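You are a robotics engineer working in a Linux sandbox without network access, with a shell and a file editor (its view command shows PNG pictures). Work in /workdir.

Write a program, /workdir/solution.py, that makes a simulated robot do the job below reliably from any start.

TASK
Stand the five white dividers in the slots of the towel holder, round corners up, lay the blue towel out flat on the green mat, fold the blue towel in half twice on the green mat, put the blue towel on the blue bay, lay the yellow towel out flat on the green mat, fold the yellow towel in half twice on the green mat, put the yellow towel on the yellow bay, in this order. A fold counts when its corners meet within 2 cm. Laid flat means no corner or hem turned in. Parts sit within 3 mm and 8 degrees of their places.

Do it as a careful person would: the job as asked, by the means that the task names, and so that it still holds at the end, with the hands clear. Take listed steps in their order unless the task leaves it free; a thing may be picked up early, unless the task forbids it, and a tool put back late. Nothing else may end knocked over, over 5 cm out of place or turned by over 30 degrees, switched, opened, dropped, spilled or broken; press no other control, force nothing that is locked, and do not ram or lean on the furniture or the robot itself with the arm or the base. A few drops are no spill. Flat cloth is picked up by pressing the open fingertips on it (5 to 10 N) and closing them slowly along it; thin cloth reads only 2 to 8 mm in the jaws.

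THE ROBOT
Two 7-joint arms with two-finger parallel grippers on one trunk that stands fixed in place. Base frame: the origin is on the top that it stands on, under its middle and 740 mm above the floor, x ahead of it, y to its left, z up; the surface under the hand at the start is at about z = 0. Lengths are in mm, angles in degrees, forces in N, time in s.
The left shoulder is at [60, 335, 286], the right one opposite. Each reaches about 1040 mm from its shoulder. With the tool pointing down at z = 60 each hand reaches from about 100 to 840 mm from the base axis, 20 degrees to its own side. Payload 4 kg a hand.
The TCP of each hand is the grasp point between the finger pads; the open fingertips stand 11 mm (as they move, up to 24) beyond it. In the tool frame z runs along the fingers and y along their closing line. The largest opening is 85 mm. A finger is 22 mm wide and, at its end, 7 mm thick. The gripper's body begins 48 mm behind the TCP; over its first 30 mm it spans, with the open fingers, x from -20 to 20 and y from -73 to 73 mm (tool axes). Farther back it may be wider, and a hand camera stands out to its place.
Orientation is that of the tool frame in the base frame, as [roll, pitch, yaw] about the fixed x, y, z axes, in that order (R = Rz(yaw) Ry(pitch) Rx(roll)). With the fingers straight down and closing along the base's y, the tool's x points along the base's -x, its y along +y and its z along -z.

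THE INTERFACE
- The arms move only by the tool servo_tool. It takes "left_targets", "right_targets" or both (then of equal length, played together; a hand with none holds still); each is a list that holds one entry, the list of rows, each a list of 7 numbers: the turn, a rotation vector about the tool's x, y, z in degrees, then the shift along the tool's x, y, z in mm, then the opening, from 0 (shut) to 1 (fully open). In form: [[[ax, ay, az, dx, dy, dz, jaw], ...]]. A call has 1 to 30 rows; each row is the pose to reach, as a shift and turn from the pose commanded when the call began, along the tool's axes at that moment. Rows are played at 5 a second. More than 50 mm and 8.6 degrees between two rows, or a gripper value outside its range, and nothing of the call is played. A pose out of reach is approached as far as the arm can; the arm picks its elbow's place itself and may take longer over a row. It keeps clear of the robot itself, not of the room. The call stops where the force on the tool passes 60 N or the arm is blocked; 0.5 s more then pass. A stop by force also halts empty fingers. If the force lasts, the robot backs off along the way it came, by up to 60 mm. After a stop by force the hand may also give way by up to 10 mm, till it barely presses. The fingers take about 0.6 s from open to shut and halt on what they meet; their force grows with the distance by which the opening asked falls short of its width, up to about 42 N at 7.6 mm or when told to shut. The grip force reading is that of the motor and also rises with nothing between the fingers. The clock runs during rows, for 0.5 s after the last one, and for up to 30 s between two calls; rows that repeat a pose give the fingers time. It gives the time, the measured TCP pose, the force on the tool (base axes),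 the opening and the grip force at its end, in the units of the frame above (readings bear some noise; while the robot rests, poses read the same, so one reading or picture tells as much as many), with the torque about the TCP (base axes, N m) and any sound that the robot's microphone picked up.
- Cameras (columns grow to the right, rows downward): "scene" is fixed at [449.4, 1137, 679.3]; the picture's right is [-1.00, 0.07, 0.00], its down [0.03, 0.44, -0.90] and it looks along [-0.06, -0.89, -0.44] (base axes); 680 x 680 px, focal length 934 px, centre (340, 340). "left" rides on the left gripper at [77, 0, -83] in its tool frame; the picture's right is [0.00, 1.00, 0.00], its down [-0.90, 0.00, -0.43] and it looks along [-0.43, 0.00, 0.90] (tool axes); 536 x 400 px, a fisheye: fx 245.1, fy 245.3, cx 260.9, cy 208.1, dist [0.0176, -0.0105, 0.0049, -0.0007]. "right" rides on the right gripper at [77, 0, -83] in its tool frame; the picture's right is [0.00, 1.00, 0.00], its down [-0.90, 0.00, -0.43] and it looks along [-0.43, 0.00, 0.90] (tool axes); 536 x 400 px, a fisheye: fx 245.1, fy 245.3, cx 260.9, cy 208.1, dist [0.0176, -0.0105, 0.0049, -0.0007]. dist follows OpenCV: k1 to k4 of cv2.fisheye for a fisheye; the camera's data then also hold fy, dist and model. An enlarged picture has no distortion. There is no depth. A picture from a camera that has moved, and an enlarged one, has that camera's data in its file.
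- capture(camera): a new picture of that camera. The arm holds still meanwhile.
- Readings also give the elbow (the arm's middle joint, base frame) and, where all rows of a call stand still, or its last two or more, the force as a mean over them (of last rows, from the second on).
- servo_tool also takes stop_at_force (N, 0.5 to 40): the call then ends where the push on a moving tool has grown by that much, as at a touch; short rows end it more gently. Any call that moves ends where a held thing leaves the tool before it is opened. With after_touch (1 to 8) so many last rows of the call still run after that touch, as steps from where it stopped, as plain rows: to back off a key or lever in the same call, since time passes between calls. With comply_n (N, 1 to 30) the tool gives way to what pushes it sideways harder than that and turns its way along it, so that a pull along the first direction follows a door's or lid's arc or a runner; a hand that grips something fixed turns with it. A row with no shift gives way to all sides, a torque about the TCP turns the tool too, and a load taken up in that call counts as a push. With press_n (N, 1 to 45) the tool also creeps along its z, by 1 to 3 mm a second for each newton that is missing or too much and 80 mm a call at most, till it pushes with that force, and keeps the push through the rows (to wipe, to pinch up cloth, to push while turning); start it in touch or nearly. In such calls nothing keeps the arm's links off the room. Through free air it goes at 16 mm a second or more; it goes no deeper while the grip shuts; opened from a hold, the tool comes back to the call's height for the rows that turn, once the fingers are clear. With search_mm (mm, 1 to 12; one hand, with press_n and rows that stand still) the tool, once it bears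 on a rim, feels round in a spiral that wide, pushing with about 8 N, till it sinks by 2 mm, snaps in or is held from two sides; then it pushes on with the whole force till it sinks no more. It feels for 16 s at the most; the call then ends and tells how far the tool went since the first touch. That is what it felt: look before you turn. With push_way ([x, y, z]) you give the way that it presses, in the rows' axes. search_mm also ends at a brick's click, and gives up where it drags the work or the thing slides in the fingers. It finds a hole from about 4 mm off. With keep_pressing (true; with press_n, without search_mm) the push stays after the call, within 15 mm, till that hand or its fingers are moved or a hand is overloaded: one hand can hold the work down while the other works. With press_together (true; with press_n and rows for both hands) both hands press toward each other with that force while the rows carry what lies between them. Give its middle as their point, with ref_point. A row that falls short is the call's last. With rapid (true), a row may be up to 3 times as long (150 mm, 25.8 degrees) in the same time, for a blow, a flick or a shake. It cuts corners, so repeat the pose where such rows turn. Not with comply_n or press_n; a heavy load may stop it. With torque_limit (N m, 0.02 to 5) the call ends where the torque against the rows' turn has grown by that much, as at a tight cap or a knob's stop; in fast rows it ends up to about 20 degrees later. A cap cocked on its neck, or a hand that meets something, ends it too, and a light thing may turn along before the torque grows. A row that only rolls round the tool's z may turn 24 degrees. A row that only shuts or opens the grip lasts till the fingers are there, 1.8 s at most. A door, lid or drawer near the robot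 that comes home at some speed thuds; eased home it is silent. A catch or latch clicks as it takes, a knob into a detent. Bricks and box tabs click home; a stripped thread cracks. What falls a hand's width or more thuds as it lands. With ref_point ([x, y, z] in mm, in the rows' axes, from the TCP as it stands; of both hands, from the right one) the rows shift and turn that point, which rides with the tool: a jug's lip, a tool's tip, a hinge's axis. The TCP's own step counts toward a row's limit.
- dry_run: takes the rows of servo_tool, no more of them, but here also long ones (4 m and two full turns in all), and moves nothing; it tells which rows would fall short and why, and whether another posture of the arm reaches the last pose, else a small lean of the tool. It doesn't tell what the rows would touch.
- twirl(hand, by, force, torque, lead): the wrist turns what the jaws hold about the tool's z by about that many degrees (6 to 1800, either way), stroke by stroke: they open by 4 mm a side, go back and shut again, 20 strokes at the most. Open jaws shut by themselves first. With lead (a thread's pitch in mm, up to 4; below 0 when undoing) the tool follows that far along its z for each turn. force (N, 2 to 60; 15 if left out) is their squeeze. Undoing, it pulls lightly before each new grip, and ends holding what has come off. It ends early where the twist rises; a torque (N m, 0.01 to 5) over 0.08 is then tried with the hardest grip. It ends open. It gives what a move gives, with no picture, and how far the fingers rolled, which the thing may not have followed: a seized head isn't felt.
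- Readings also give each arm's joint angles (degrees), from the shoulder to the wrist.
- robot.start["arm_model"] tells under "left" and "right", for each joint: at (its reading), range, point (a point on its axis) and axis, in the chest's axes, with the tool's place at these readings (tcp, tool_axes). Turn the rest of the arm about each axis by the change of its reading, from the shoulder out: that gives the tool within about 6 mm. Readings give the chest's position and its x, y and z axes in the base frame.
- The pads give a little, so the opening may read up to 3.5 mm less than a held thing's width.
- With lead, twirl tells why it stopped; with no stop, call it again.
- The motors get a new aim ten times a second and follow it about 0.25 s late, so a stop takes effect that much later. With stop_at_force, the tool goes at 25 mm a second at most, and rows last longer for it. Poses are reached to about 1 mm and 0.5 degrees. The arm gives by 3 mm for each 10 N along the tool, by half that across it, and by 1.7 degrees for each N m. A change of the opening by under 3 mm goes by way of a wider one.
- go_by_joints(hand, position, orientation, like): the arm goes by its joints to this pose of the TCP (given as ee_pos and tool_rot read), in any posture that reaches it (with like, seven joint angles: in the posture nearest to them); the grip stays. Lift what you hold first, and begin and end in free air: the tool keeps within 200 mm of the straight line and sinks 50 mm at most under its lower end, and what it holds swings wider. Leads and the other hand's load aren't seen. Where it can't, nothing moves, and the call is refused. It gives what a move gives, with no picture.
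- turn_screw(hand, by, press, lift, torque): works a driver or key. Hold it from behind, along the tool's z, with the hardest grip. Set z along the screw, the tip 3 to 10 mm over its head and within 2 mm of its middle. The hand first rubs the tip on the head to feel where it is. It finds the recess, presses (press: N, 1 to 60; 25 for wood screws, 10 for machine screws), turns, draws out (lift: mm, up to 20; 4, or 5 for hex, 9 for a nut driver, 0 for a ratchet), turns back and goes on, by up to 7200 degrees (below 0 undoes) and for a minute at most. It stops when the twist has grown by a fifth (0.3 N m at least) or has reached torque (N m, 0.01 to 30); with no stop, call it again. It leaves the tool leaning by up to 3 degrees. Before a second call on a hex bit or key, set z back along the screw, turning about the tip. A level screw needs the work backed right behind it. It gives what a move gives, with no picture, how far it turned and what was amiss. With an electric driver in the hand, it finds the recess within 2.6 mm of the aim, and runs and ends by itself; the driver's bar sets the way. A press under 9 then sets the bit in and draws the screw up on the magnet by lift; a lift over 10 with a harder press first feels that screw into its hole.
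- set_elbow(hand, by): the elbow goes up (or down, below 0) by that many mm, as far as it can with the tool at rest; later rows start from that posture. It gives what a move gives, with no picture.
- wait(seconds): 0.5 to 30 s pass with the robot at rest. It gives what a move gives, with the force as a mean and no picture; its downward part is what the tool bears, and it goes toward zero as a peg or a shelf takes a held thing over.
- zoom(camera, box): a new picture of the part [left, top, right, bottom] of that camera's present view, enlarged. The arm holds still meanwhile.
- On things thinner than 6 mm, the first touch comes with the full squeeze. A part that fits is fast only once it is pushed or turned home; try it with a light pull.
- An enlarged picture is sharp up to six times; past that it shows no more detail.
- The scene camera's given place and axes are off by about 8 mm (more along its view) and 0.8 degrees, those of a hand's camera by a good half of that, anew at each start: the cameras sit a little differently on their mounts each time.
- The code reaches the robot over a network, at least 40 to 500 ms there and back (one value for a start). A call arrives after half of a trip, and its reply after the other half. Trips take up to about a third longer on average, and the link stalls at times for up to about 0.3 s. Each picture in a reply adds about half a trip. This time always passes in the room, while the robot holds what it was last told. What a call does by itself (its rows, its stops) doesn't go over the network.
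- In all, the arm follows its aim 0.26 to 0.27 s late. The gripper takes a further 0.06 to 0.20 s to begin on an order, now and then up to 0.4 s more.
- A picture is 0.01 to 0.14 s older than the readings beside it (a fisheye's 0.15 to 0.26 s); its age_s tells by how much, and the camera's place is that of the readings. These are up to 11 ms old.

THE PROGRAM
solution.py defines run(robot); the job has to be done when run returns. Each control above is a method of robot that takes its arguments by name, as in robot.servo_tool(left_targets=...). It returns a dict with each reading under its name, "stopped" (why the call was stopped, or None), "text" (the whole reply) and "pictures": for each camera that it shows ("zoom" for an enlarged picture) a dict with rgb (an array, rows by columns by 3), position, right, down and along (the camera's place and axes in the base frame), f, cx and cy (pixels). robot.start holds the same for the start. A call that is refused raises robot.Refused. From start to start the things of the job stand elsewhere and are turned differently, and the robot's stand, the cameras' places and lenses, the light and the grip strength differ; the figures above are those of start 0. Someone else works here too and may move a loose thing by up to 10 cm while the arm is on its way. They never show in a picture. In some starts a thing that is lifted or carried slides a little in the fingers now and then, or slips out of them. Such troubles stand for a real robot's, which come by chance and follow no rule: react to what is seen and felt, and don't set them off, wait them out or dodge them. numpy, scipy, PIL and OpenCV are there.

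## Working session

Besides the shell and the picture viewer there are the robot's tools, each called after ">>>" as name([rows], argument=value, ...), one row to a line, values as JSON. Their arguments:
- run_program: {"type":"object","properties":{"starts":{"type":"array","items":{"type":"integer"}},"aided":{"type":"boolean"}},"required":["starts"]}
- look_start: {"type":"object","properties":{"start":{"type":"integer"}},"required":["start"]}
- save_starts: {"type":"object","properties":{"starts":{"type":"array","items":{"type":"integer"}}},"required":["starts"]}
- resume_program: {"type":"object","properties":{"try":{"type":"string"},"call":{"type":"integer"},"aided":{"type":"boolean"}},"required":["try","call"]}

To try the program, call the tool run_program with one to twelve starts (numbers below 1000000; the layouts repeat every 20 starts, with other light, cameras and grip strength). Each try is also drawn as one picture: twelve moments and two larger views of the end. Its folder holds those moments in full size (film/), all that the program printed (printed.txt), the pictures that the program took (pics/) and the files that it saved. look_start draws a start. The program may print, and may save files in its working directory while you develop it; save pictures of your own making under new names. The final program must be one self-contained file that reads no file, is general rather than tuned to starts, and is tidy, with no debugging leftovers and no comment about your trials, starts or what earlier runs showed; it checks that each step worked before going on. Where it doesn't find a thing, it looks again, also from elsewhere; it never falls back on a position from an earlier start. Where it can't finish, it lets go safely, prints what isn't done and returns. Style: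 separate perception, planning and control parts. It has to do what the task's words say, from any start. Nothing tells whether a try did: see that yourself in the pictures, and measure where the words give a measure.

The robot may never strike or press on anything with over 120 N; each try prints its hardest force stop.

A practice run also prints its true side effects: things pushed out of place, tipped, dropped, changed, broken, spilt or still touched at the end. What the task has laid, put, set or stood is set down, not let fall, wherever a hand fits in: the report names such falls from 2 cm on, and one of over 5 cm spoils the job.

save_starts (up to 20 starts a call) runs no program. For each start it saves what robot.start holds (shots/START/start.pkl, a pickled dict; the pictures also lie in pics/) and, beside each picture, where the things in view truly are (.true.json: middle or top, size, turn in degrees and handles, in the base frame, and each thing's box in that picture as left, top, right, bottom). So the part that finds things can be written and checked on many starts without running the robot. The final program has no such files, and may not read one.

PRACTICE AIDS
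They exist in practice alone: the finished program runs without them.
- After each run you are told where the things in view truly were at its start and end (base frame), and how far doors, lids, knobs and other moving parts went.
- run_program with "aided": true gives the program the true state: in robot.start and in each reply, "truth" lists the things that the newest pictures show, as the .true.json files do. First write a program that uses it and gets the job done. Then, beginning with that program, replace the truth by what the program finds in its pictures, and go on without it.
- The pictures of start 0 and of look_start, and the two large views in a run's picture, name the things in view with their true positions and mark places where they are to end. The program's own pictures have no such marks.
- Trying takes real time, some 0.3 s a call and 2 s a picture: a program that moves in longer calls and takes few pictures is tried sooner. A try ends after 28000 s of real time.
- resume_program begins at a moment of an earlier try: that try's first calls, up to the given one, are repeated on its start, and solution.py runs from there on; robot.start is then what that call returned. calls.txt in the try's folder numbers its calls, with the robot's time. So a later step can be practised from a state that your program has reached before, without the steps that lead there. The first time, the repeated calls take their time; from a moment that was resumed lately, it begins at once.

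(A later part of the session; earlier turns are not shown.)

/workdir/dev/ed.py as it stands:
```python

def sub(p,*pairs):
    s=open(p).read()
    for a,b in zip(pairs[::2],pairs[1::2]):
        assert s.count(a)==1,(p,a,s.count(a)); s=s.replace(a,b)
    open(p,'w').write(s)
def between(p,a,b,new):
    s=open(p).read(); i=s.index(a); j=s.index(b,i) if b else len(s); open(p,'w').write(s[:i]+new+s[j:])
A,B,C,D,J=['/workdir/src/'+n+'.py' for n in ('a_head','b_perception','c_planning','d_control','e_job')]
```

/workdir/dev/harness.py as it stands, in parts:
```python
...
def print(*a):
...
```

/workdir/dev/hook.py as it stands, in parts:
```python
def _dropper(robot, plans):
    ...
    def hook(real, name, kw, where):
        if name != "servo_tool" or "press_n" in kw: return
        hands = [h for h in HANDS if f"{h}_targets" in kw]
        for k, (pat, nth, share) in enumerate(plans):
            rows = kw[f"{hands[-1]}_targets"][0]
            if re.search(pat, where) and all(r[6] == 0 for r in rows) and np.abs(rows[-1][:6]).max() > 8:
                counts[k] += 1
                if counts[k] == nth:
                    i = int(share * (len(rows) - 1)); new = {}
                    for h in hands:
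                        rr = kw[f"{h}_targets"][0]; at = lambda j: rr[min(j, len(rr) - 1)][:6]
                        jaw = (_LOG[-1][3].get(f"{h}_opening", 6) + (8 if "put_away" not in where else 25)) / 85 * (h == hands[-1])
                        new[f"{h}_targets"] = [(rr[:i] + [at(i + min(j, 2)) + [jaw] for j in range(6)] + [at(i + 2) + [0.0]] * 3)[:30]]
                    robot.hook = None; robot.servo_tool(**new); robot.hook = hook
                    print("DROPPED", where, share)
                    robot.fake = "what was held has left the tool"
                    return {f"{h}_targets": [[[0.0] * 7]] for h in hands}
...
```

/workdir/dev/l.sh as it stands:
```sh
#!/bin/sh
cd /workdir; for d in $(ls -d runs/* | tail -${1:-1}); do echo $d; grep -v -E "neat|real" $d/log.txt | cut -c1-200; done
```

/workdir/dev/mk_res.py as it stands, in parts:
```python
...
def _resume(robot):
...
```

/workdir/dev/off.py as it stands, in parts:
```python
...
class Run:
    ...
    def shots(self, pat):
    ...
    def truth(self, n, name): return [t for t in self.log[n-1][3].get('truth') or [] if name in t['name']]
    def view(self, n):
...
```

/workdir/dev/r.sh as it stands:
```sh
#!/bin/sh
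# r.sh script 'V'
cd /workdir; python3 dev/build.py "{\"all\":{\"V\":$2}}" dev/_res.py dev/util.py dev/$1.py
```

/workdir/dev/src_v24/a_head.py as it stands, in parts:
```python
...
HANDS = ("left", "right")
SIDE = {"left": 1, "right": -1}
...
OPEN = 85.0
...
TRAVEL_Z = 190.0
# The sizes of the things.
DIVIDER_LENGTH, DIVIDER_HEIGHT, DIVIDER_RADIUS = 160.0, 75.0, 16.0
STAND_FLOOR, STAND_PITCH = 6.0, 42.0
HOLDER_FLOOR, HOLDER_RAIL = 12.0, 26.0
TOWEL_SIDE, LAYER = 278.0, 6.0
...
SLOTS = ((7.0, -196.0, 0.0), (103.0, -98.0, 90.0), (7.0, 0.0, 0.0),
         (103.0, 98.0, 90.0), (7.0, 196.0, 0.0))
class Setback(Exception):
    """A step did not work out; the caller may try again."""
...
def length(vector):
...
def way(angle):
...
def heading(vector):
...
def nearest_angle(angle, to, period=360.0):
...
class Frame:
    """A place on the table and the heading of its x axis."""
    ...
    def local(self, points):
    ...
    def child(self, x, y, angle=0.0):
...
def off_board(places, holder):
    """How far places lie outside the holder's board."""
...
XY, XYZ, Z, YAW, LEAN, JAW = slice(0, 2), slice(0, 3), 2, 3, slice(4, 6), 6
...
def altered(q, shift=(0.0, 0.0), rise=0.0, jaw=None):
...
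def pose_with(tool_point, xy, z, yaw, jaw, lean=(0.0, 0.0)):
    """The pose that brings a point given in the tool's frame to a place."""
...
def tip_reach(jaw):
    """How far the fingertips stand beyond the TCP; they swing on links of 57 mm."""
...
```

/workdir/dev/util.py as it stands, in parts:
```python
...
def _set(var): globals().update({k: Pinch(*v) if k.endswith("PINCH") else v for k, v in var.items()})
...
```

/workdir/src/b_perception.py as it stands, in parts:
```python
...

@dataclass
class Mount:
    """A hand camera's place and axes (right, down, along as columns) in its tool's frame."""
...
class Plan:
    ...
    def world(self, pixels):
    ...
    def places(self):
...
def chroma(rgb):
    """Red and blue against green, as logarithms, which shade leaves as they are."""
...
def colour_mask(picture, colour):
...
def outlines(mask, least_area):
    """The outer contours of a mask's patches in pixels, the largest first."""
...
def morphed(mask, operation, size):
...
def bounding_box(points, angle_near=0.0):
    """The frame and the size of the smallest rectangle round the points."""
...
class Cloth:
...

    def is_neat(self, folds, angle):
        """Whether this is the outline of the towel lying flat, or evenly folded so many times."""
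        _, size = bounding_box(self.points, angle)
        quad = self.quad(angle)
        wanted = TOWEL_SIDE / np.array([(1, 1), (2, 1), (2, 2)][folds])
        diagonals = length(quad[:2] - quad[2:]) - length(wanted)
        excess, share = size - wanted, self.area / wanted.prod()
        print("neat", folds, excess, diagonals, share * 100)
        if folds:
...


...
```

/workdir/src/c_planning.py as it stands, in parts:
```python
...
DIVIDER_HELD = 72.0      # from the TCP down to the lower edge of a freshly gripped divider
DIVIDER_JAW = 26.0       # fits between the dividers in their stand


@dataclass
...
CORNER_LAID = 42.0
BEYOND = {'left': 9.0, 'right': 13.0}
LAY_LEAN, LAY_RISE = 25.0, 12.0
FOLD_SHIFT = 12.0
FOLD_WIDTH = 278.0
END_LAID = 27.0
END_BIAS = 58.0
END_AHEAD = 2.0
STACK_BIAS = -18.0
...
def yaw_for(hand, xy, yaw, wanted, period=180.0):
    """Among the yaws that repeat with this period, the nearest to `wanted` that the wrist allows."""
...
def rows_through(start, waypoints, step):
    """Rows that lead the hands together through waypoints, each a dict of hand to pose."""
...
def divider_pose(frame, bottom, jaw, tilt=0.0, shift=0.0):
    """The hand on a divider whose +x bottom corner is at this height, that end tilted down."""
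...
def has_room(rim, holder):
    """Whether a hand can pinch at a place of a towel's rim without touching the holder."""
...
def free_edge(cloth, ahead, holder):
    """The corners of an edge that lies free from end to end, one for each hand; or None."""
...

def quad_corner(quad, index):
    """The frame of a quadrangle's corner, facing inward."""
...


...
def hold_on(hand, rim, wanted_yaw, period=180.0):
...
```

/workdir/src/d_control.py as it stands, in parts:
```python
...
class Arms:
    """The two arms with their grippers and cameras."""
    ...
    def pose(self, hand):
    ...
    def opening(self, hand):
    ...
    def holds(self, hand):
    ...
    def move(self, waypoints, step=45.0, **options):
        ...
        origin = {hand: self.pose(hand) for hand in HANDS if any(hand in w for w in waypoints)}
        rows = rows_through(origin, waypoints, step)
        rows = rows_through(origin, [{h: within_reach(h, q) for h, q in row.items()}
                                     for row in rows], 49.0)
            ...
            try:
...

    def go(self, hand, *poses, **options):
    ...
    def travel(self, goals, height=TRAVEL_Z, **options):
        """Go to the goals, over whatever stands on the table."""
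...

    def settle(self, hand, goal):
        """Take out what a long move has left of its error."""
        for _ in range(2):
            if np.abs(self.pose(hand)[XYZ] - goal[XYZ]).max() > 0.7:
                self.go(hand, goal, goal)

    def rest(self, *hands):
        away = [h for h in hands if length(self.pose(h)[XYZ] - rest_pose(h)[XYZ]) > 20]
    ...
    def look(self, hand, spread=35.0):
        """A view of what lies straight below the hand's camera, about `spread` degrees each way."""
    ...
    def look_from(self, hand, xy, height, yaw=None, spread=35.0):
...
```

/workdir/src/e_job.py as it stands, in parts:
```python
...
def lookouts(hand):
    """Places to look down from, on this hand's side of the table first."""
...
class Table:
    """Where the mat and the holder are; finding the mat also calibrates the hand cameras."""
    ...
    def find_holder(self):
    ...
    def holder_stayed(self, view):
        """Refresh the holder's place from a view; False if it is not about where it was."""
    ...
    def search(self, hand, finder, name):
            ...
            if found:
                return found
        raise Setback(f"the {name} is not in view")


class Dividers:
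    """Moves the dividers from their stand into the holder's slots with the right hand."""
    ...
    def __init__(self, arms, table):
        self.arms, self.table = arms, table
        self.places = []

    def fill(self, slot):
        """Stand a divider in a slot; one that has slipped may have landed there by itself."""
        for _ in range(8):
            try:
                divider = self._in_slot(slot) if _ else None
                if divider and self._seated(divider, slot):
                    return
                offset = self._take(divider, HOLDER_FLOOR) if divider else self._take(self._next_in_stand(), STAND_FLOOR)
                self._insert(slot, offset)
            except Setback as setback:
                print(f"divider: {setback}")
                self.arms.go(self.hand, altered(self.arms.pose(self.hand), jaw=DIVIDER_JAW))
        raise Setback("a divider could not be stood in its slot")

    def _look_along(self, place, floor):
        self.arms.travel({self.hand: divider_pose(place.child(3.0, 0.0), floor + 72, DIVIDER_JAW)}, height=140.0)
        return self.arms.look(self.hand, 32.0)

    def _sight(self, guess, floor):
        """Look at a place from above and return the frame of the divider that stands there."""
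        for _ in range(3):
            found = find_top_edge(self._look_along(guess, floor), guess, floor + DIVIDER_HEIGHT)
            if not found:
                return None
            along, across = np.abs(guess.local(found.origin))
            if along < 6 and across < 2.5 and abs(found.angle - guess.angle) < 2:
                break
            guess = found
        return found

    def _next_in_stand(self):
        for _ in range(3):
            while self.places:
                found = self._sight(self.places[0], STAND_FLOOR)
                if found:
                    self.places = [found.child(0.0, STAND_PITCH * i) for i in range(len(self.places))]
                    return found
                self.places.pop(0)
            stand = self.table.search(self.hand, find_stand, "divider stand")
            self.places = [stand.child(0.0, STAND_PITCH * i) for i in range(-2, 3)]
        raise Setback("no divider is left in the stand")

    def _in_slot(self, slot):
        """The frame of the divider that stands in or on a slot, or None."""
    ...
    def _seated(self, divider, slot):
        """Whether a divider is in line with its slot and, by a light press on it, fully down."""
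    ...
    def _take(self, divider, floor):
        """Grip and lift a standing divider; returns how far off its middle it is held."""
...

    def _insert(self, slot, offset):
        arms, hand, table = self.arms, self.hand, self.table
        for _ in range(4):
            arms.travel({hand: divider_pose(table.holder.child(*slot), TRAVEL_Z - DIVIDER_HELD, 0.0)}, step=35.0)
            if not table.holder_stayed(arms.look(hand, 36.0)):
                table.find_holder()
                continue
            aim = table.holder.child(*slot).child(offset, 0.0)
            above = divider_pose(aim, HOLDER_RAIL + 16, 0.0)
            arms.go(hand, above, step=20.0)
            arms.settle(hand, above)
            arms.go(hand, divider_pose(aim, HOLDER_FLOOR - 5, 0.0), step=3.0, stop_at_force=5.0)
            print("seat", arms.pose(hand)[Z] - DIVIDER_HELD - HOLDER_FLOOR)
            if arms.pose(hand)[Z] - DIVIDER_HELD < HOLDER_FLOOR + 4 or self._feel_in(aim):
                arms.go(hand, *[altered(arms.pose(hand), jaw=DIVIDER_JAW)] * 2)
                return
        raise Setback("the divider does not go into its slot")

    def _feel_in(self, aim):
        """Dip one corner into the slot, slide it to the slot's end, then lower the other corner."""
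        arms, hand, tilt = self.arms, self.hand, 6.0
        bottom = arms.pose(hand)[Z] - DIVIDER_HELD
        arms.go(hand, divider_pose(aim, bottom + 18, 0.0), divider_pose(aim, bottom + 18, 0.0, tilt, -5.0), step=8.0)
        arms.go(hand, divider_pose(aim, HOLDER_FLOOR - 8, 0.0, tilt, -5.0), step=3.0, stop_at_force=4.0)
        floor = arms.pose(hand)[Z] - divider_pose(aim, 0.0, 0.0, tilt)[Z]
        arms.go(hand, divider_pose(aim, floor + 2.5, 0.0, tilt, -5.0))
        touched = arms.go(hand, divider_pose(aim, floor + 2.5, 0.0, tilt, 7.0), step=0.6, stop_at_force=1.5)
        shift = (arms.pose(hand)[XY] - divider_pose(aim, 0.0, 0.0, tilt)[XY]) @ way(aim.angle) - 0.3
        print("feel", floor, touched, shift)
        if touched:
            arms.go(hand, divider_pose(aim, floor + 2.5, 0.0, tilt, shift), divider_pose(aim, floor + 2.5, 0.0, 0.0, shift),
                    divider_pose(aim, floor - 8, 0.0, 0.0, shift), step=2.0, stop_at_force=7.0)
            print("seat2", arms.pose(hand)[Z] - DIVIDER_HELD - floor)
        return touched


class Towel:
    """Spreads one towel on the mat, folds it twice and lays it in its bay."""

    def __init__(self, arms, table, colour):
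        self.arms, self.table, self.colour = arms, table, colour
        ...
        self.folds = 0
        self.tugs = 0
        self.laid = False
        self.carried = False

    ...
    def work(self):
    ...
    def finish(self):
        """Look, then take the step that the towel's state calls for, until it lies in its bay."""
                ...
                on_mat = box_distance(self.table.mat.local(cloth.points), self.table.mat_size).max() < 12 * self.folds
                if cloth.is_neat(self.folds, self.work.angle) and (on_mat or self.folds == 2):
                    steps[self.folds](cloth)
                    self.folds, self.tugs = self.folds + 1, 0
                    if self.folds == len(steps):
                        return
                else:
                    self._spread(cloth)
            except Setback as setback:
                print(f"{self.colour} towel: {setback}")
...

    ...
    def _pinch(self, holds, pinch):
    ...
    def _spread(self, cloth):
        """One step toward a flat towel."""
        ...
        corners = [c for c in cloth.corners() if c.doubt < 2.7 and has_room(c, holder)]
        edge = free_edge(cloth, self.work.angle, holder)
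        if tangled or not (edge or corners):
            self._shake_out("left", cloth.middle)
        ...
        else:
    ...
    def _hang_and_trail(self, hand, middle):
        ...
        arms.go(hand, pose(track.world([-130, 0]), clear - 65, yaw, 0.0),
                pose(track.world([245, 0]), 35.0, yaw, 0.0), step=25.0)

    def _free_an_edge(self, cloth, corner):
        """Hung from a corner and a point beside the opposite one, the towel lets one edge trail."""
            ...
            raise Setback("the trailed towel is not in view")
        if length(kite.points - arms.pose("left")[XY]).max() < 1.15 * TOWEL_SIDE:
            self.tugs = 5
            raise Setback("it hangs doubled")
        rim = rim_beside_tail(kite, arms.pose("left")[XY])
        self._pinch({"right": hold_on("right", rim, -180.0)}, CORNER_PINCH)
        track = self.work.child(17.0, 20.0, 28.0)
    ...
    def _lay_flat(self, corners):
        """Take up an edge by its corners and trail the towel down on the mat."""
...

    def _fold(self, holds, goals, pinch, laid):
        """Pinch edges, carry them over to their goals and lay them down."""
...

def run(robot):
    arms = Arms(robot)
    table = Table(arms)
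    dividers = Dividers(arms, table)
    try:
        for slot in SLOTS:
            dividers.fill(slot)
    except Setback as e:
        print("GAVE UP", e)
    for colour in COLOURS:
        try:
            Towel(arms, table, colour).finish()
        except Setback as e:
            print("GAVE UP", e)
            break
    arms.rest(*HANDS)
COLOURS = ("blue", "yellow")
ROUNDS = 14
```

View /workdir/pics/sheet.jpg

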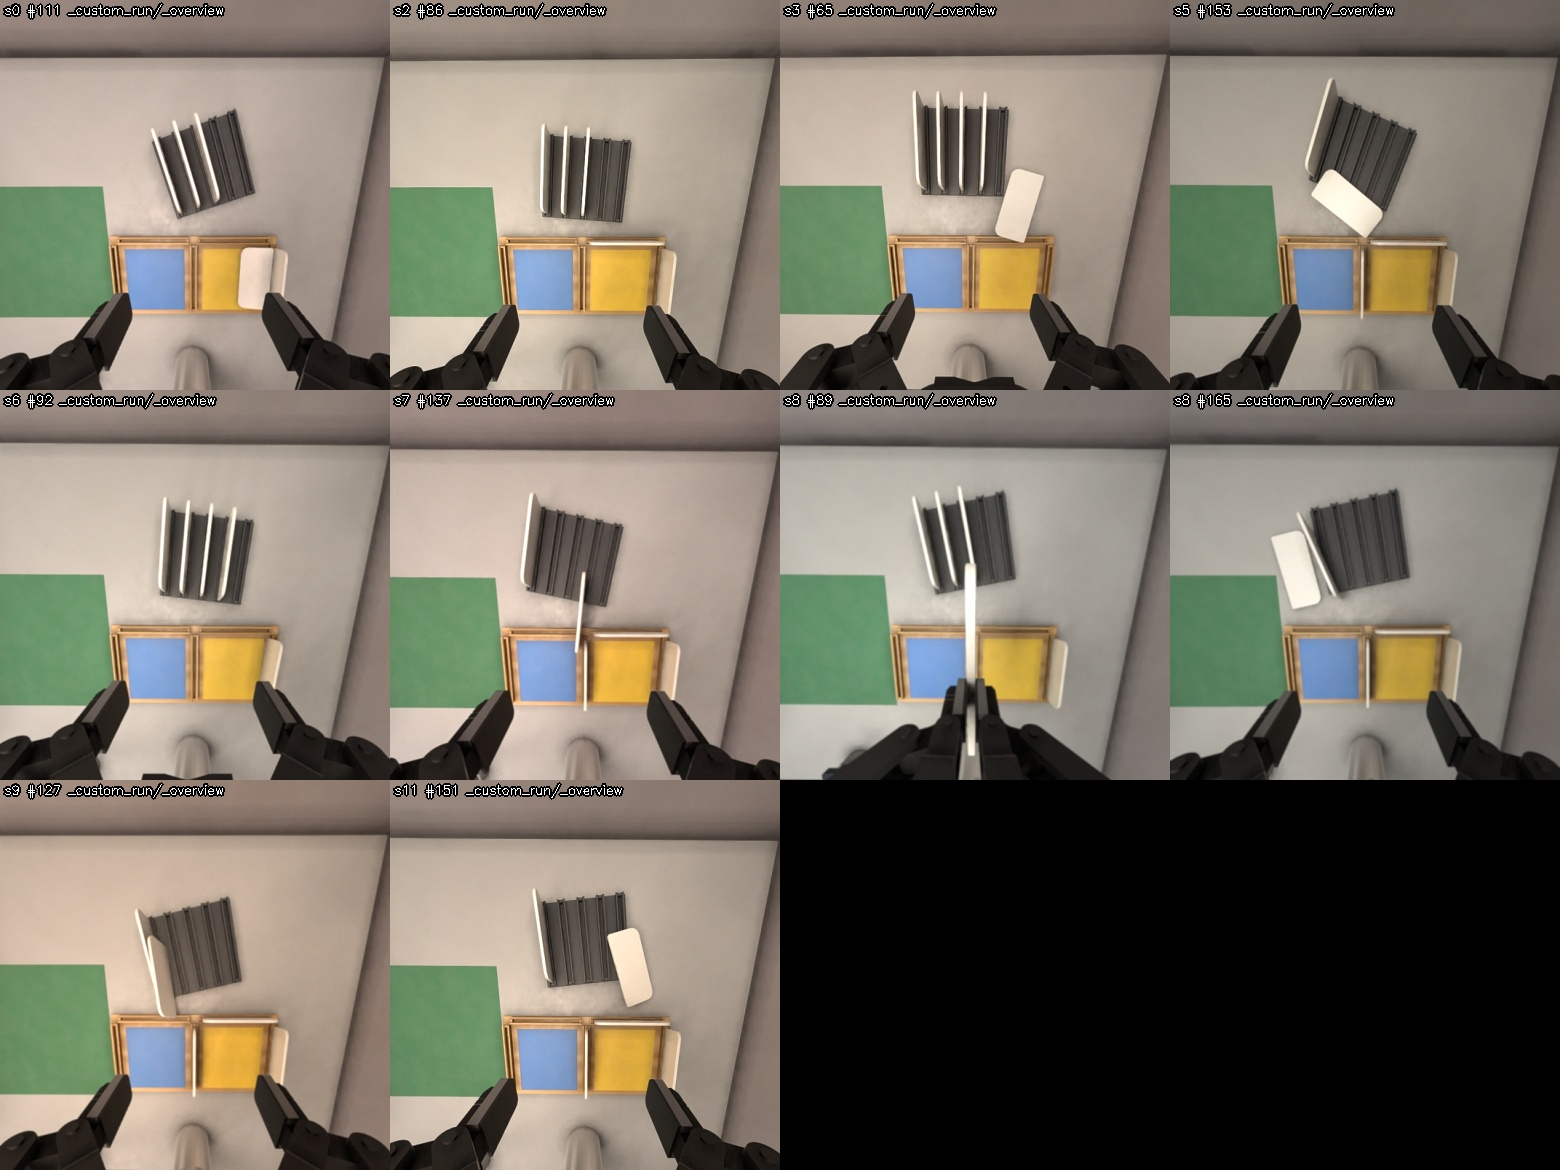

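```bash
cd /workdir && cp -r src dev/src_v25 && python3 - <<'E'
import sys; sys.path.insert(0,'dev')
from ed import *
sub(A,'DIVIDER_LENGTH, DIVIDER_HEIGHT, DIVIDER_RADIUS = 160.0, 75.0, 16.0','DIVIDER_LENGTH, DIVIDER_HEIGHT, DIVIDER_THICKNESS, DIVIDER_RADIUS = 160.0, 75.0, 6.0, 16.0')
sub(B,'''@dataclass
class Corner(Frame):''','''def leans_on_neighbour(view, place):
    """Whether a white face covers the black gap between a place in the stand and the next one."""
    plan = view.plan(place.child(30.0, STAND_PITCH / 2), (35, 8), DIVIDER_HEIGHT / 2)
    return np.mean(plan.rgb.min(axis=2) > 0.62 * np.median(view.rgb[..., 1])) > 0.7


def find_lying(view):
    """A divider that lies flat: its frame, with y toward its round corners, and its height."""
    plan = view.plan(Frame(view.eye[:2]), (0.7 * view.eye[2],) * 2, HOLDER_FLOOR)
    smooth = cv2.GaussianBlur(plan.rgb, (0, 0), 1.0)
    white = smooth.min(axis=2) * (np.hypot(*chroma(smooth)) < 0.22) * plan.seen
    fits = []
    for level in np.median(white[colour_mask(plan, "grey")]) * np.arange(0.8, 1.5, 0.04):
        for contour in outlines(morphed(white > level, cv2.MORPH_OPEN, 15), 9000):
            points = plan.world(contour)
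            frame, size = bounding_box(points, heading(np.linalg.eigh(np.cov(points.T))[1][:, 1]))
            full = cv2.contourArea(contour) > 0.93 * size.prod()
            if full and abs(size[0] - DIVIDER_LENGTH) < 13 and abs(size[1] - DIVIDER_HEIGHT) < 9:
                fits.append((frame, size, frame.local(points)))
    if not fits:
        return None
    frame, size, points = fits[len(fits) // 2]
    corners = [sum((points @ (x, y)).max() for x in (1, -1)) for y in (1, -1)]
    z = view.eye[2] - (view.eye[2] - HOLDER_FLOOR) * DIVIDER_LENGTH / (size[0] + 1)
    return frame.child(0.0, 0.0, 180.0 * (corners[0] > corners[1])), z


@dataclass
class Corner(Frame):''',
'''    def is_neat(''','''    def skew(self, angle):
        """By how much the diagonal to the far right is longer than the one to the far left."""
        quad = self.quad(angle)
        return length(quad[1] - quad[3]) - length(quad[2] - quad[0])

    def is_neat(''')
sub(C,'''@dataclass
class Hold:''','''def handover_pose(hand, place, jaw, back=0.0):
    """The left hand holds a divider across its width, slanted; the right one is at its top edge."""
    middle = {"left": (-OFF_MIDDLE, 0.0, tip_reach(DIVIDER_HEIGHT) - DIVIDER_THICKNESS / 2 + 1),
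              "right": (0.0, 0.0, DIVIDER_HELD - DIVIDER_HEIGHT / 2)}[hand]
    return pose_with(np.add(middle, (0.0, 0.0, back)), place.origin, 170.0, place.angle + 180.0 * SIDE[hand],
                     jaw, 45.0 * way(place.angle - 90.0 * SIDE[hand]))


@dataclass
class Hold:''',
'''in their stand
''','''in their stand
OFF_MIDDLE = 52.0        # where the left hand holds a divider, to leave room for the right one
''',
"BEYOND = {'left': 9.0, 'right': 13.0}","BEYOND = {'left': 2.0, 'right': 12.0}","FOLD_SHIFT = 12.0","FOLD_SHIFT = 7.0","END_LAID = 27.0","END_LAID = 30.0","END_AHEAD = 2.0","END_AHEAD = 4.0")
sub(D,'''        rows = rows_through(origin, waypoints, step)
''','''        rows = rows_through(origin, waypoints, step) if origin else []
''')
between(J,'    def fill(self, slot):','    def _look_along','''    def fill(self, slot):
        """Stand a divider in a slot; one that has slipped may have landed there by itself."""
        for attempt in range(14):
            try:
                divider = self._in_slot(slot) if attempt else None
                if divider and self._seated(divider, slot):
                    self.filled.append(slot)
                    self.lost = None
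                    return
                self._insert(slot, self._take(divider, HOLDER_FLOOR) if divider else self._take_next())
            except Setback as setback:
                print(f"divider: {setback}")
                self._let_go()
        raise Setback("a divider could not be stood in its slot")

    def _take_next(self):
        """Take up the divider that has left the hand, else the next of the stand, else one that lies."""
        if self.lost:
            upright = self._sight(self.lost, STAND_FLOOR) or self._stroke_upright()
            seated = [self.table.holder.child(*slot) for slot in self.filled]
            if upright and all(length(upright.origin - other.origin) > 10 for other in seated):
                return self._take(upright, STAND_FLOOR)
            lying = self._sight_lying(self.hand, self.lost.origin)
            if lying and off_board(lying[0].origin, self.table.holder) < DIVIDER_HEIGHT:
                return self._take_lying(*lying)
        upright = self._next_in_stand()
        if upright:
            return self._take(upright, STAND_FLOOR)
        for place in lookouts(self.hand):
            lying = self._sight_lying(self.hand, place)
            if lying:
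                return self._take_lying(*lying)
        raise Setback("no more dividers are in view")

''')
sub(J,'''        self.places = []
''','''        self.places, self.filled, self.lost = [], [], None
''',
'''        raise Setback("no divider is left in the stand")
''','''        return None
''',
'''        for _ in range(3):
            while self.places:''','''        for _ in range(2):
            if not self.places:
                stand = self.table.search(self.hand, find_stand, "divider stand")
                self.places = [stand.child(0.0, STAND_PITCH * i) for i in range(-2, 3)]
            while self.places:''',
'''                self.places.pop(0)
            stand = self.table.search(self.hand, find_stand, "divider stand")
            self.places = [stand.child(0.0, STAND_PITCH * i) for i in range(-2, 3)]
''','''                self.places.pop(0)
''',
'''                    return found
''','''                    self.source = found
                    return found
''','self.places, self.filled, self.lost = [], [], None','self.places, self.filled = [], []\n        self.source = self.lost = None')
between(J,'    def _insert(','class Towel:','''    def _insert(self, slot, offset):
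        arms, hand, table = self.arms, self.hand, self.table
        for _ in range(4):
            arms.travel({hand: divider_pose(table.holder.child(*slot), TRAVEL_Z - DIVIDER_HELD, 0.0)}, step=35.0)
            if not table.holder_stayed(arms.look(hand, 36.0)):
                table.find_holder()
            elif self._lower(table.holder.child(*slot).child(offset, 0.0), HOLDER_FLOOR):
                self._open(hand)
                return
        raise Setback("it does not go into its slot")

    def _lower(self, aim, floor):
        """Lower the held divider into a slot; False if it does not go in."""
        arms, hand = self.arms, self.hand
        above = divider_pose(aim, floor + 30, 0.0)
        if arms.go(hand, above, step=5.0, stop_at_force=6.0):
            return False
        arms.settle(hand, above)
        arms.go(hand, divider_pose(aim, floor - 5, 0.0), step=3.0, stop_at_force=5.0)
        print("seat", arms.pose(hand)[Z] - DIVIDER_HELD - floor)
        return arms.pose(hand)[Z] - DIVIDER_HELD < floor + 4 or self._feel_in(aim, floor)

    def _feel_in(self, aim, floor):
        """Dip one corner into the slot, slide it to the slot's end, then lower the other corner."""
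        arms, hand, tilt = self.arms, self.hand, 6.0
        clear = arms.pose(hand)[Z] - DIVIDER_HELD + 18
        arms.go(hand, divider_pose(aim, clear, 0.0), divider_pose(aim, clear, 0.0, tilt, -5.0), step=8.0)
        arms.go(hand, divider_pose(aim, floor - 8, 0.0, tilt, -5.0), step=3.0, stop_at_force=4.0)
        low = arms.pose(hand)[Z] - divider_pose(aim, 0.0, 0.0, tilt)[Z] + 2.5
        arms.go(hand, divider_pose(aim, low, 0.0, tilt, -5.0))
        touched = arms.go(hand, divider_pose(aim, low, 0.0, tilt, 7.0), step=0.6, stop_at_force=1.5)
        shift = (arms.pose(hand)[XY] - divider_pose(aim, 0.0, 0.0, tilt)[XY]) @ way(aim.angle) - 0.3
        print("feel", low, touched, shift)
        if touched:
            level = ((low, tilt), (low, 0.0), (low - 10, 0.0))
            arms.go(hand, *[divider_pose(aim, z, 0.0, angle, shift) for z, angle in level], step=2.0, stop_at_force=7.0)
        return touched

    def _open(self, hand):
        """Open a hand where it is and note that place for finding the divider again."""
        here = self.arms.pose(hand)
        self.lost = Frame(here[XY], here[YAW] - 180 * SIDE[hand])
        self.arms.go(hand, *[altered(here, jaw=max(DIVIDER_JAW, min(OPEN, self.arms.opening(hand) + 20)))] * 2)

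    def _let_go(self):
        """Set down what a hand still holds: an upright divider in the stand, a flat one on the mat."""
        arms = self.arms
        for hand in HANDS:
            with suppress(Setback):
                if arms.holds(hand) and not all(map(arms.holds, HANDS)):
                    if arms.opening(hand) > DIVIDER_JAW:
                        self._lay_on_mat(hand, 180.0 * SIDE[hand])
                    else:
                        arms.travel({hand: divider_pose(self.source, TRAVEL_Z - DIVIDER_HELD, 0.0)}, step=35.0)
                        self._lower(self.source, STAND_FLOOR)
            with suppress(Setback):
                if arms.jaw[hand] == 0:
                    self._open(hand)
        arms.rest("left")

    def _stroke_upright(self):
        """Draw the top of a divider that leans on its neighbour in the stand back over its slot."""
        arms, hand, place = self.arms, self.hand, self.source
        if len(self.places) < 2 or not leans_on_neighbour(self._look_along(place, STAND_FLOOR), place):
            return None
        top = pose(place.world([0.0, STAND_PITCH + 6]), STAND_FLOOR + DIVIDER_HEIGHT + tip_reach(0.0), place.angle - 180, 0.0)
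        arms.go(hand, altered(top, rise=25), step=15.0)
        arms.go(hand, altered(top, rise=-12), step=2.0, stop_at_force=1.5)
        here = arms.pose(hand)
        arms.go(hand, altered(here, place.origin - top[XY]), step=STROKE[0], press_n=STROKE[1])
        return self._sight(place, STAND_FLOOR)

    def _sight_lying(self, hand, place):
        """Look round a place for a divider that lies flat, then at it from close by."""
        for height in (430.0, 270.0):
            found = find_lying(self.arms.look_from(hand, place, height, 180.0 * SIDE[hand]))
            if not found:
                return None
            place = found[0].origin
        print("lying", *found)
        return found

    def _grip_across(self, hand, place, z):
        """Grip a lying divider by its long edges and lift it; returns the hand's yaw against it."""
        arms = self.arms
        yaw = yaw_for(hand, place.origin, place.angle, 180.0 * SIDE[hand])
        low = pose(place.origin, z - 16 + tip_reach(OPEN), yaw, OPEN)
        arms.travel({hand: altered(low, rise=100)})
        arms.go(hand, altered(low, rise=35), step=5.0, stop_at_force=4.0)
        arms.go(hand, low, step=2.0, stop_at_force=2.5)
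        here = arms.pose(hand)
        snug = altered(here, rise=tip_reach(DIVIDER_HEIGHT) - tip_reach(OPEN) + 0.5, jaw=DIVIDER_HEIGHT - 9)
        arms.go(hand, altered(snug, jaw=OPEN), snug, snug)
        print("across", here, arms.opening(hand))
        if arms.opening(hand) < DIVIDER_HEIGHT - 6:
            raise Setback("the fingers missed its edges")
        arms.squeeze(hand)
        arms.go(hand, altered(snug, rise=TRAVEL_Z - 50 - snug[Z], jaw=0.0), step=15.0)
        return yaw - place.angle

    def _lay_on_mat(self, hand, yaw):
        arms = self.arms
        low = pose(self.table.mat.origin, tip_reach(DIVIDER_HEIGHT), yaw, 0.0)
        arms.travel({hand: altered(low, rise=30)}, height=TRAVEL_Z - 50, step=25.0)
        arms.go(hand, low, step=2.0, stop_at_force=5.0)
        self._open(hand)

    def _take_lying(self, divider, z):
        """Lay a divider on the mat, where the left hand takes it and holds its top edge out to the right."""
        arms, mat = self.arms, self.table.mat
        yaw = self._grip_across("right", divider, z) + mat.angle + 180
        self._lay_on_mat("right", yaw_for("right", mat.origin, yaw, -180.0, 360.0))
        arms.rest("right")
        found = self._sight_lying("left", mat.origin)
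        if not found or abs(nearest_angle(found[0].angle - mat.angle, 180.0) - 180) > 45:
            raise Setback("it does not lie on the mat as it was laid")
        self._grip_across("left", found[0].child(-OFF_MIDDLE, 0.0), DIVIDER_THICKNESS)
        place = mat.child(50.0, -30.0)
        arms.travel({"left": handover_pose("left", place, 0.0),
                     "right": handover_pose("right", place, DIVIDER_JAW, 70.0)}, step=25.0)
        if arms.go("right", handover_pose("right", place, DIVIDER_JAW), step=5.0, stop_at_force=4.0):
            raise Setback("the right hand's fingers met its edge")
        arms.squeeze("right")
        print("handover", arms.opening("right"), arms.reading["right_ft_force"])
        if not arms.holds("right"):
            raise Setback("the right hand missed it")
        self._open("left")
        arms.go("left", handover_pose("left", place, OPEN, 90.0), step=15.0)
        arms.rest("left")
        return 0.0


''')
sub(D,'''    def settle(''','''    def squeeze(self, hand, jaw=0.0):
        """Order an opening at once, without easing toward it."""
        self.jaw[hand] = jaw
        self.go(hand, *[self.pose(hand)] * 2)

    def settle(''')
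sub(J,'''        self.arms.go(hand, *[altered(here, jaw=max(DIVIDER_JAW, min(OPEN, self.arms.opening(hand) + 20)))] * 2)
''','''        self.arms.squeeze(hand, np.clip(self.arms.opening(hand) + 20, DIVIDER_JAW, OPEN))
''',
# towel: parity and tail
'''                if cloth.is_neat(self.folds, self.work.angle) and (on_mat or self.folds == 2):
                    steps[self.folds](cloth)
                    self.folds, self.tugs = self.folds + 1, 0
                    if self.folds == len(steps):
                        return
                else:
                    self._spread(cloth)
''','''                if not (cloth.is_neat(self.folds, self.work.angle) and (on_mat or self.folds == 2)):
                    self._spread(cloth)
                elif not self.folds and self.turns < 2 and cloth.skew(self.work.angle) < 1.5:
                    self._turn_over(cloth)
                else:
                    steps[self.folds](cloth)
                    self.folds, self.tugs, self.turns = self.folds + 1, 0, 0
                    if self.folds == len(steps):
                        return
''',
'''        self.tugs = 0
        self.laid''','''        self.tugs = self.turns = 0
        self.hung_from = None
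        self.laid''',
'''    def _fold(self, holds''','''    def _turn_over(self, cloth):
        """The weave skews to one side; the folds come out even with the right face up."""
        quad = cloth.quad(self.work.angle)
        self.turns += 1
        self._lay_flat({"left": quad_corner(quad, 3), "right": quad_corner(quad, 0)})

    def _fold(self, holds''',
'''1.15 * TOWEL_SIDE:
            self.tugs = 5
''','''TOWEL_SIDE:
''',
'''        self._pinch({"right": hold_on("right", rim''','''        self.hung_from = None
        self._pinch({"right": hold_on("right", rim''',
'''35.0, yaw, 0.0), step=25.0)
''','''35.0, yaw, 0.0), step=25.0)
        self.hung_from = arms.pose(hand)[XY]
''',
'''        edge = free_edge(cloth, self.work.angle, holder)
''','''        if self.hung_from is not None:
            corners = trailing_corners(cloth, self.hung_from, holder)
        edge, self.hung_from = free_edge(cloth, self.work.angle, holder), None
''')
sub(C,'def quad_corner(','''def trailing_corners(cloth, held, holder):
    """The tips of a trailed towel; true corners are those that hung lowest, so they come first."""
    corners = [c for c in cloth.corners() if has_room(c, holder)]
    return sorted(corners, key=lambda c: c.doubt - length(c.origin - held) / 25)


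def quad_corner(''')
sub(B,'print("neat", folds, excess, diagonals, share * 100)','print("neat", folds, excess, diagonals, share * 100, self.skew(angle))')
between(J,'def run(robot):',None,'''def run(robot):
    arms = Arms(robot)
    to_do = ["stand the dividers in the holder", *(f"fold the {colour} towel and put it on its bay" for colour in COLOURS)]
    try:
        table = Table(arms)
        dividers = Dividers(arms, table)
        for slot in SLOTS[:FILL]:
            dividers.fill(slot)
        to_do.pop(0)
        for colour in COLOURS:
            Towel(arms, table, colour).finish()
            to_do.pop(0)
    except (Setback, robot.Refused) as reason:
        print(f"Stopping: {reason}. Not done: {'; '.join(to_do)}.")
    arms.rest(*HANDS)
COLOURS = ("blue", "yellow")
ROUNDS = 25
FILL = 5
''')
sub('/workdir/dev/hook.py','        for k, (pat','        if not hands: return\n        for k, (pat')
E
cat > dev/o_lying.py <<'E'
import sys,time; sys.path.insert(0,'/workdir/dev')
from off import *
for s in (0,3,5,6,7,8,9,10,11):
    r=Run(56,s); ns=r.shots('_overview')[-5:]
    tr={(tuple(t['middle']),t['turn']) for n in ns for t in r.truth(n,'white') if t['middle'][2]<38}
    print(s,tr); t=time.time()
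    print('   ',[f and (*np.round(f[0].origin).astype(int).tolist(),int(f[0].angle),int(f[1])) for f in (find_lying(r.view(n)) for n in ns)], round(time.time()-t,1))
E
python3 dev/o_lying.py
cat > dev/x_rec.py <<'E'
def _custom_run(robot):
    _set(V)
    arms, table = _resume(robot)
    d = Dividers(arms, table); arms.jaw["right"] = 0.0
    here = arms.pose("right"); d.source = Frame(np.array(V["src"][:2], float), V["src"][2]) if "src" in V else Frame(here[XY], here[YAW] + 180)
    d.places = [d.source.child(0, 42 * i) for i in range(V["n"])]
    d._let_go()
    for k in V["slots"]: d.fill(SLOTS[k])
E
python3 dev/mk_res.py 56 3; sh dev/r.sh x_rec '{"STROKE":(2.0,2.0),"n":3,"slots":[2],"src":(600,-316,-1)}'
```

```text
Traceback (most recent call last):
  File "/workdir/dev/off.py", line 12, in __init__
    try: m = pickle.load(open(f, 'rb'))
                         ~~~~^^^^^^^^^
FileNotFoundError: [Errno 2] No such file or directory: '/workdir/runs/056_start0/mounts.pk'

During handling of the above exception, another exception occurred:

Traceback (most recent call last):
  File "/workdir/dev/o_lying.py", line 4, in <module>
    r=Run(56,s); ns=r.shots('_overview')[-5:]
  File "/workdir/dev/off.py", line 18, in __init__
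    mt = S.calibrate(vs, self.arms.mount[h], *S.find_mat(vs))[0]; m[h] = (mt.place, mt.axes)
         ~~~~~~~~~~~^^^^^^^^^^^^^^^^^^^^^^^^^^^^^^^^^^^^^^^^^
TypeError: Value after * must be an iterable, not NoneType
Traceback (most recent call last):
  File "/workdir/dev/off.py", line 12, in __init__
    try: m = pickle.load(open(f, 'rb'))
                         ~~~~^^^^^^^^^
FileNotFoundError: [Errno 2] No such file or directory: '/workdir/runs/056_start3/mounts.pk'

During handling of the above exception, another exception occurred:

Traceback (most recent call last):
  File "/workdir/dev/mk_res.py", line 4, in <module>
    r=Run(sys.argv[1],sys.argv[2])
  File "/workdir/dev/off.py", line 18, in __init__
    mt = S.calibrate(vs, self.arms.mount[h], *S.find_mat(vs))[0]; m[h] = (mt.place, mt.axes)
         ~~~~~~~~~~~^^^^^^^^^^^^^^^^^^^^^^^^^^^^^^^^^^^^^^^^^
TypeError: Value after * must be an iterable, not NoneType
```

>>> resume_program(try="056_start3", call=111, aided=true)

```text
start 3: the program ran to its end; ended at 638 s after 288 calls; force stops 0; side effects: none; picture: runs/057_start3/film.png
truly, at the start (base frame, mm): white divider middle [599.0, -400.0, 44.0], turned -1.0 degrees; white divider middle [600.0, -358.0, 44.0], turned -1.0 degrees; white divider middle [600.0, -316.0, 44.0], turned -1.0 degrees; white divider middle [601.0, -274.0, 44.0], turned -1.0 degrees; white divider middle [602.0, -232.0, 44.0], turned -1.0 degrees; blue towel middle [281.0, 348.0, 23.0], its own corners [[221.0, 386.0, 3.0], [297.0, 330.0, 4.0], [364.0, 234.0, 12.0], [226.0, 411.0, 38.0]], 27% lying open; green mat top [365.0, 60.0, 0.0], turned -90.0 degrees; blue bay top [305.0, -237.0, 12.0], turned -90.0 degrees; yellow towel middle [481.0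, 348.0, 23.0], its own corners [[421.0, 386.0, 3.0], [497.0, 330.0, 4.0], [566.0, 236.0, 12.0], [426.0, 409.0, 37.0]], 27% lying open; yellow bay top [305.0, -433.0, 12.0], turned -90.0 degrees; divider stand middle [600.0, -316.0, 9.0], turned -1.0 degrees; wooden towel holder middle [315.0, -335.0, 13.0], turned -90.0 degrees
truly, at the end (base frame, mm): white divider middle [488.0, -446.0, 17.0], turned -16.0 degrees; white divider middle [310.0, -531.0, 50.0], turned 0.0 degrees; white divider middle [600.0, -282.0, 21.0], turned -1.0 degrees; white divider middle [597.0, -276.0, 62.0], turned -1.0 degrees; white divider middle [603.0, -233.0, 44.0], turned -1.0 degrees; blue towel middle [281.0, 348.0, 23.0], its own corners [[221.0, 386.0, 3.0], [297.0, 330.0, 4.0], [364.0, 234.0, 12.0], [226.0, 411.0, 38.0]], 27% lying open; green mat top [365.0, 60.0, 0.0], turned -90.0 degrees; blue bay top [305.0, -238.0, 12.0], turned -90.0 degrees; yellow towel middle [481.0, 348.0, 23.0], its own corners [[421.0, 386.0, 3.0], [497.0, 330.0, 4.0], [566.0, 236.0, 12.0], [426.0, 409.0, 37.0]], 27% lying open; yellow bay top [305.0, -433.0, 12.0], turned -90.0 degrees
```

```bash
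cd /workdir && sh dev/l.sh | grep '^#'; python3 dev/v.py calls - 3 8 26 | cut -c1-170 | grep -v wait; python3 dev/v.py pics -:3:stroke 400 3 nomark
```

```text
# 0 variant 16 {'V': {'STROKE': (2.0, 2.0), 'n': 3, 'slots': [2], 'src': (600, -316, -1)}}
# 33 divider: the right hand fell short of its goal
# 53 divider: the towel holder is not in view
# 73 divider: the towel holder is not in view
# 92 divider: the towel holder is not in view
# 112 divider: the towel holder is not in view
# 131 divider: the towel holder is not in view
# 151 divider: the towel holder is not in view
# 170 divider: the towel holder is not in view
# 190 divider: the towel holder is not in view
# 209 divider: the towel holder is not in view
# 229 divider: the towel holder is not in view
# 249 divider: the towel holder is not in view
# 269 divider: the towel holder is not in view
# 288 divider: the towel holder is not in view
# 288 CRASH Traceback (most recent call last):
8 servo take_next/_stroke_upright/_look_along/travel  r 3 [ 603.7 -316.7  149.3] F [0.5 0.1 0. ] o 25.9
10 zoom /_take_next/_stroke_upright/_look_along/look {'camera': 'right'}
11 servo _custom_run/fill/_take_next/_stroke_upright  r 4 [ 599.2 -267.1  130.6] F [-0.3  0.1 -0.4] o 0.0
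12 servo _custom_run/fill/_take_next/_stroke_upright {'stop_at_force': 1.5} r 19 [ 600.5 -270.   101. ] F [-0.6 -0.6  0.1] o 0.0
13 servo _custom_run/fill/_take_next/_stroke_upright {'press_n': 2.0} r 25 [ 599.6 -316.8   81.9] F [-1.1  0.5  0.6] o 0.0
14 servo xt/_stroke_upright/_sight/_look_along/travel  r 6 [ 603.8 -316.   150.6] F [-0.5 -0.4  0.3] o 26.3
16 zoom next/_stroke_upright/_sight/_look_along/look {'camera': 'right'}
17 servo ill/_take_next/_sight_lying/look_from/travel  r 7 [ 547.2 -315.8  335. ] F [0.1 0.2 0.1] o 85.2
19 zoom /fill/_take_next/_sight_lying/look_from/look {'camera': 'right'}
20 servo ext/_next_in_stand/_sight/_look_along/travel  r 7 [ 602.  -315.5  150.6] F [-0.1  0.1  0.2] o 26.3
22 zoom _next/_next_in_stand/_sight/_look_along/look {'camera': 'right'}
23 servo ext/_next_in_stand/_sight/_look_along/travel  r 3 [ 603.9 -272.4  148.6] F [ 0.2  0.1 -0.2] o 26.3
25 zoom _next/_next_in_stand/_sight/_look_along/look {'camera': 'right'}
26 servo ext/_next_in_stand/_sight/_look_along/travel  r 3 [ 599.1 -268.2  151.4] F [-0.1  0.3 -0.7] o 26.3
2 tiles
```

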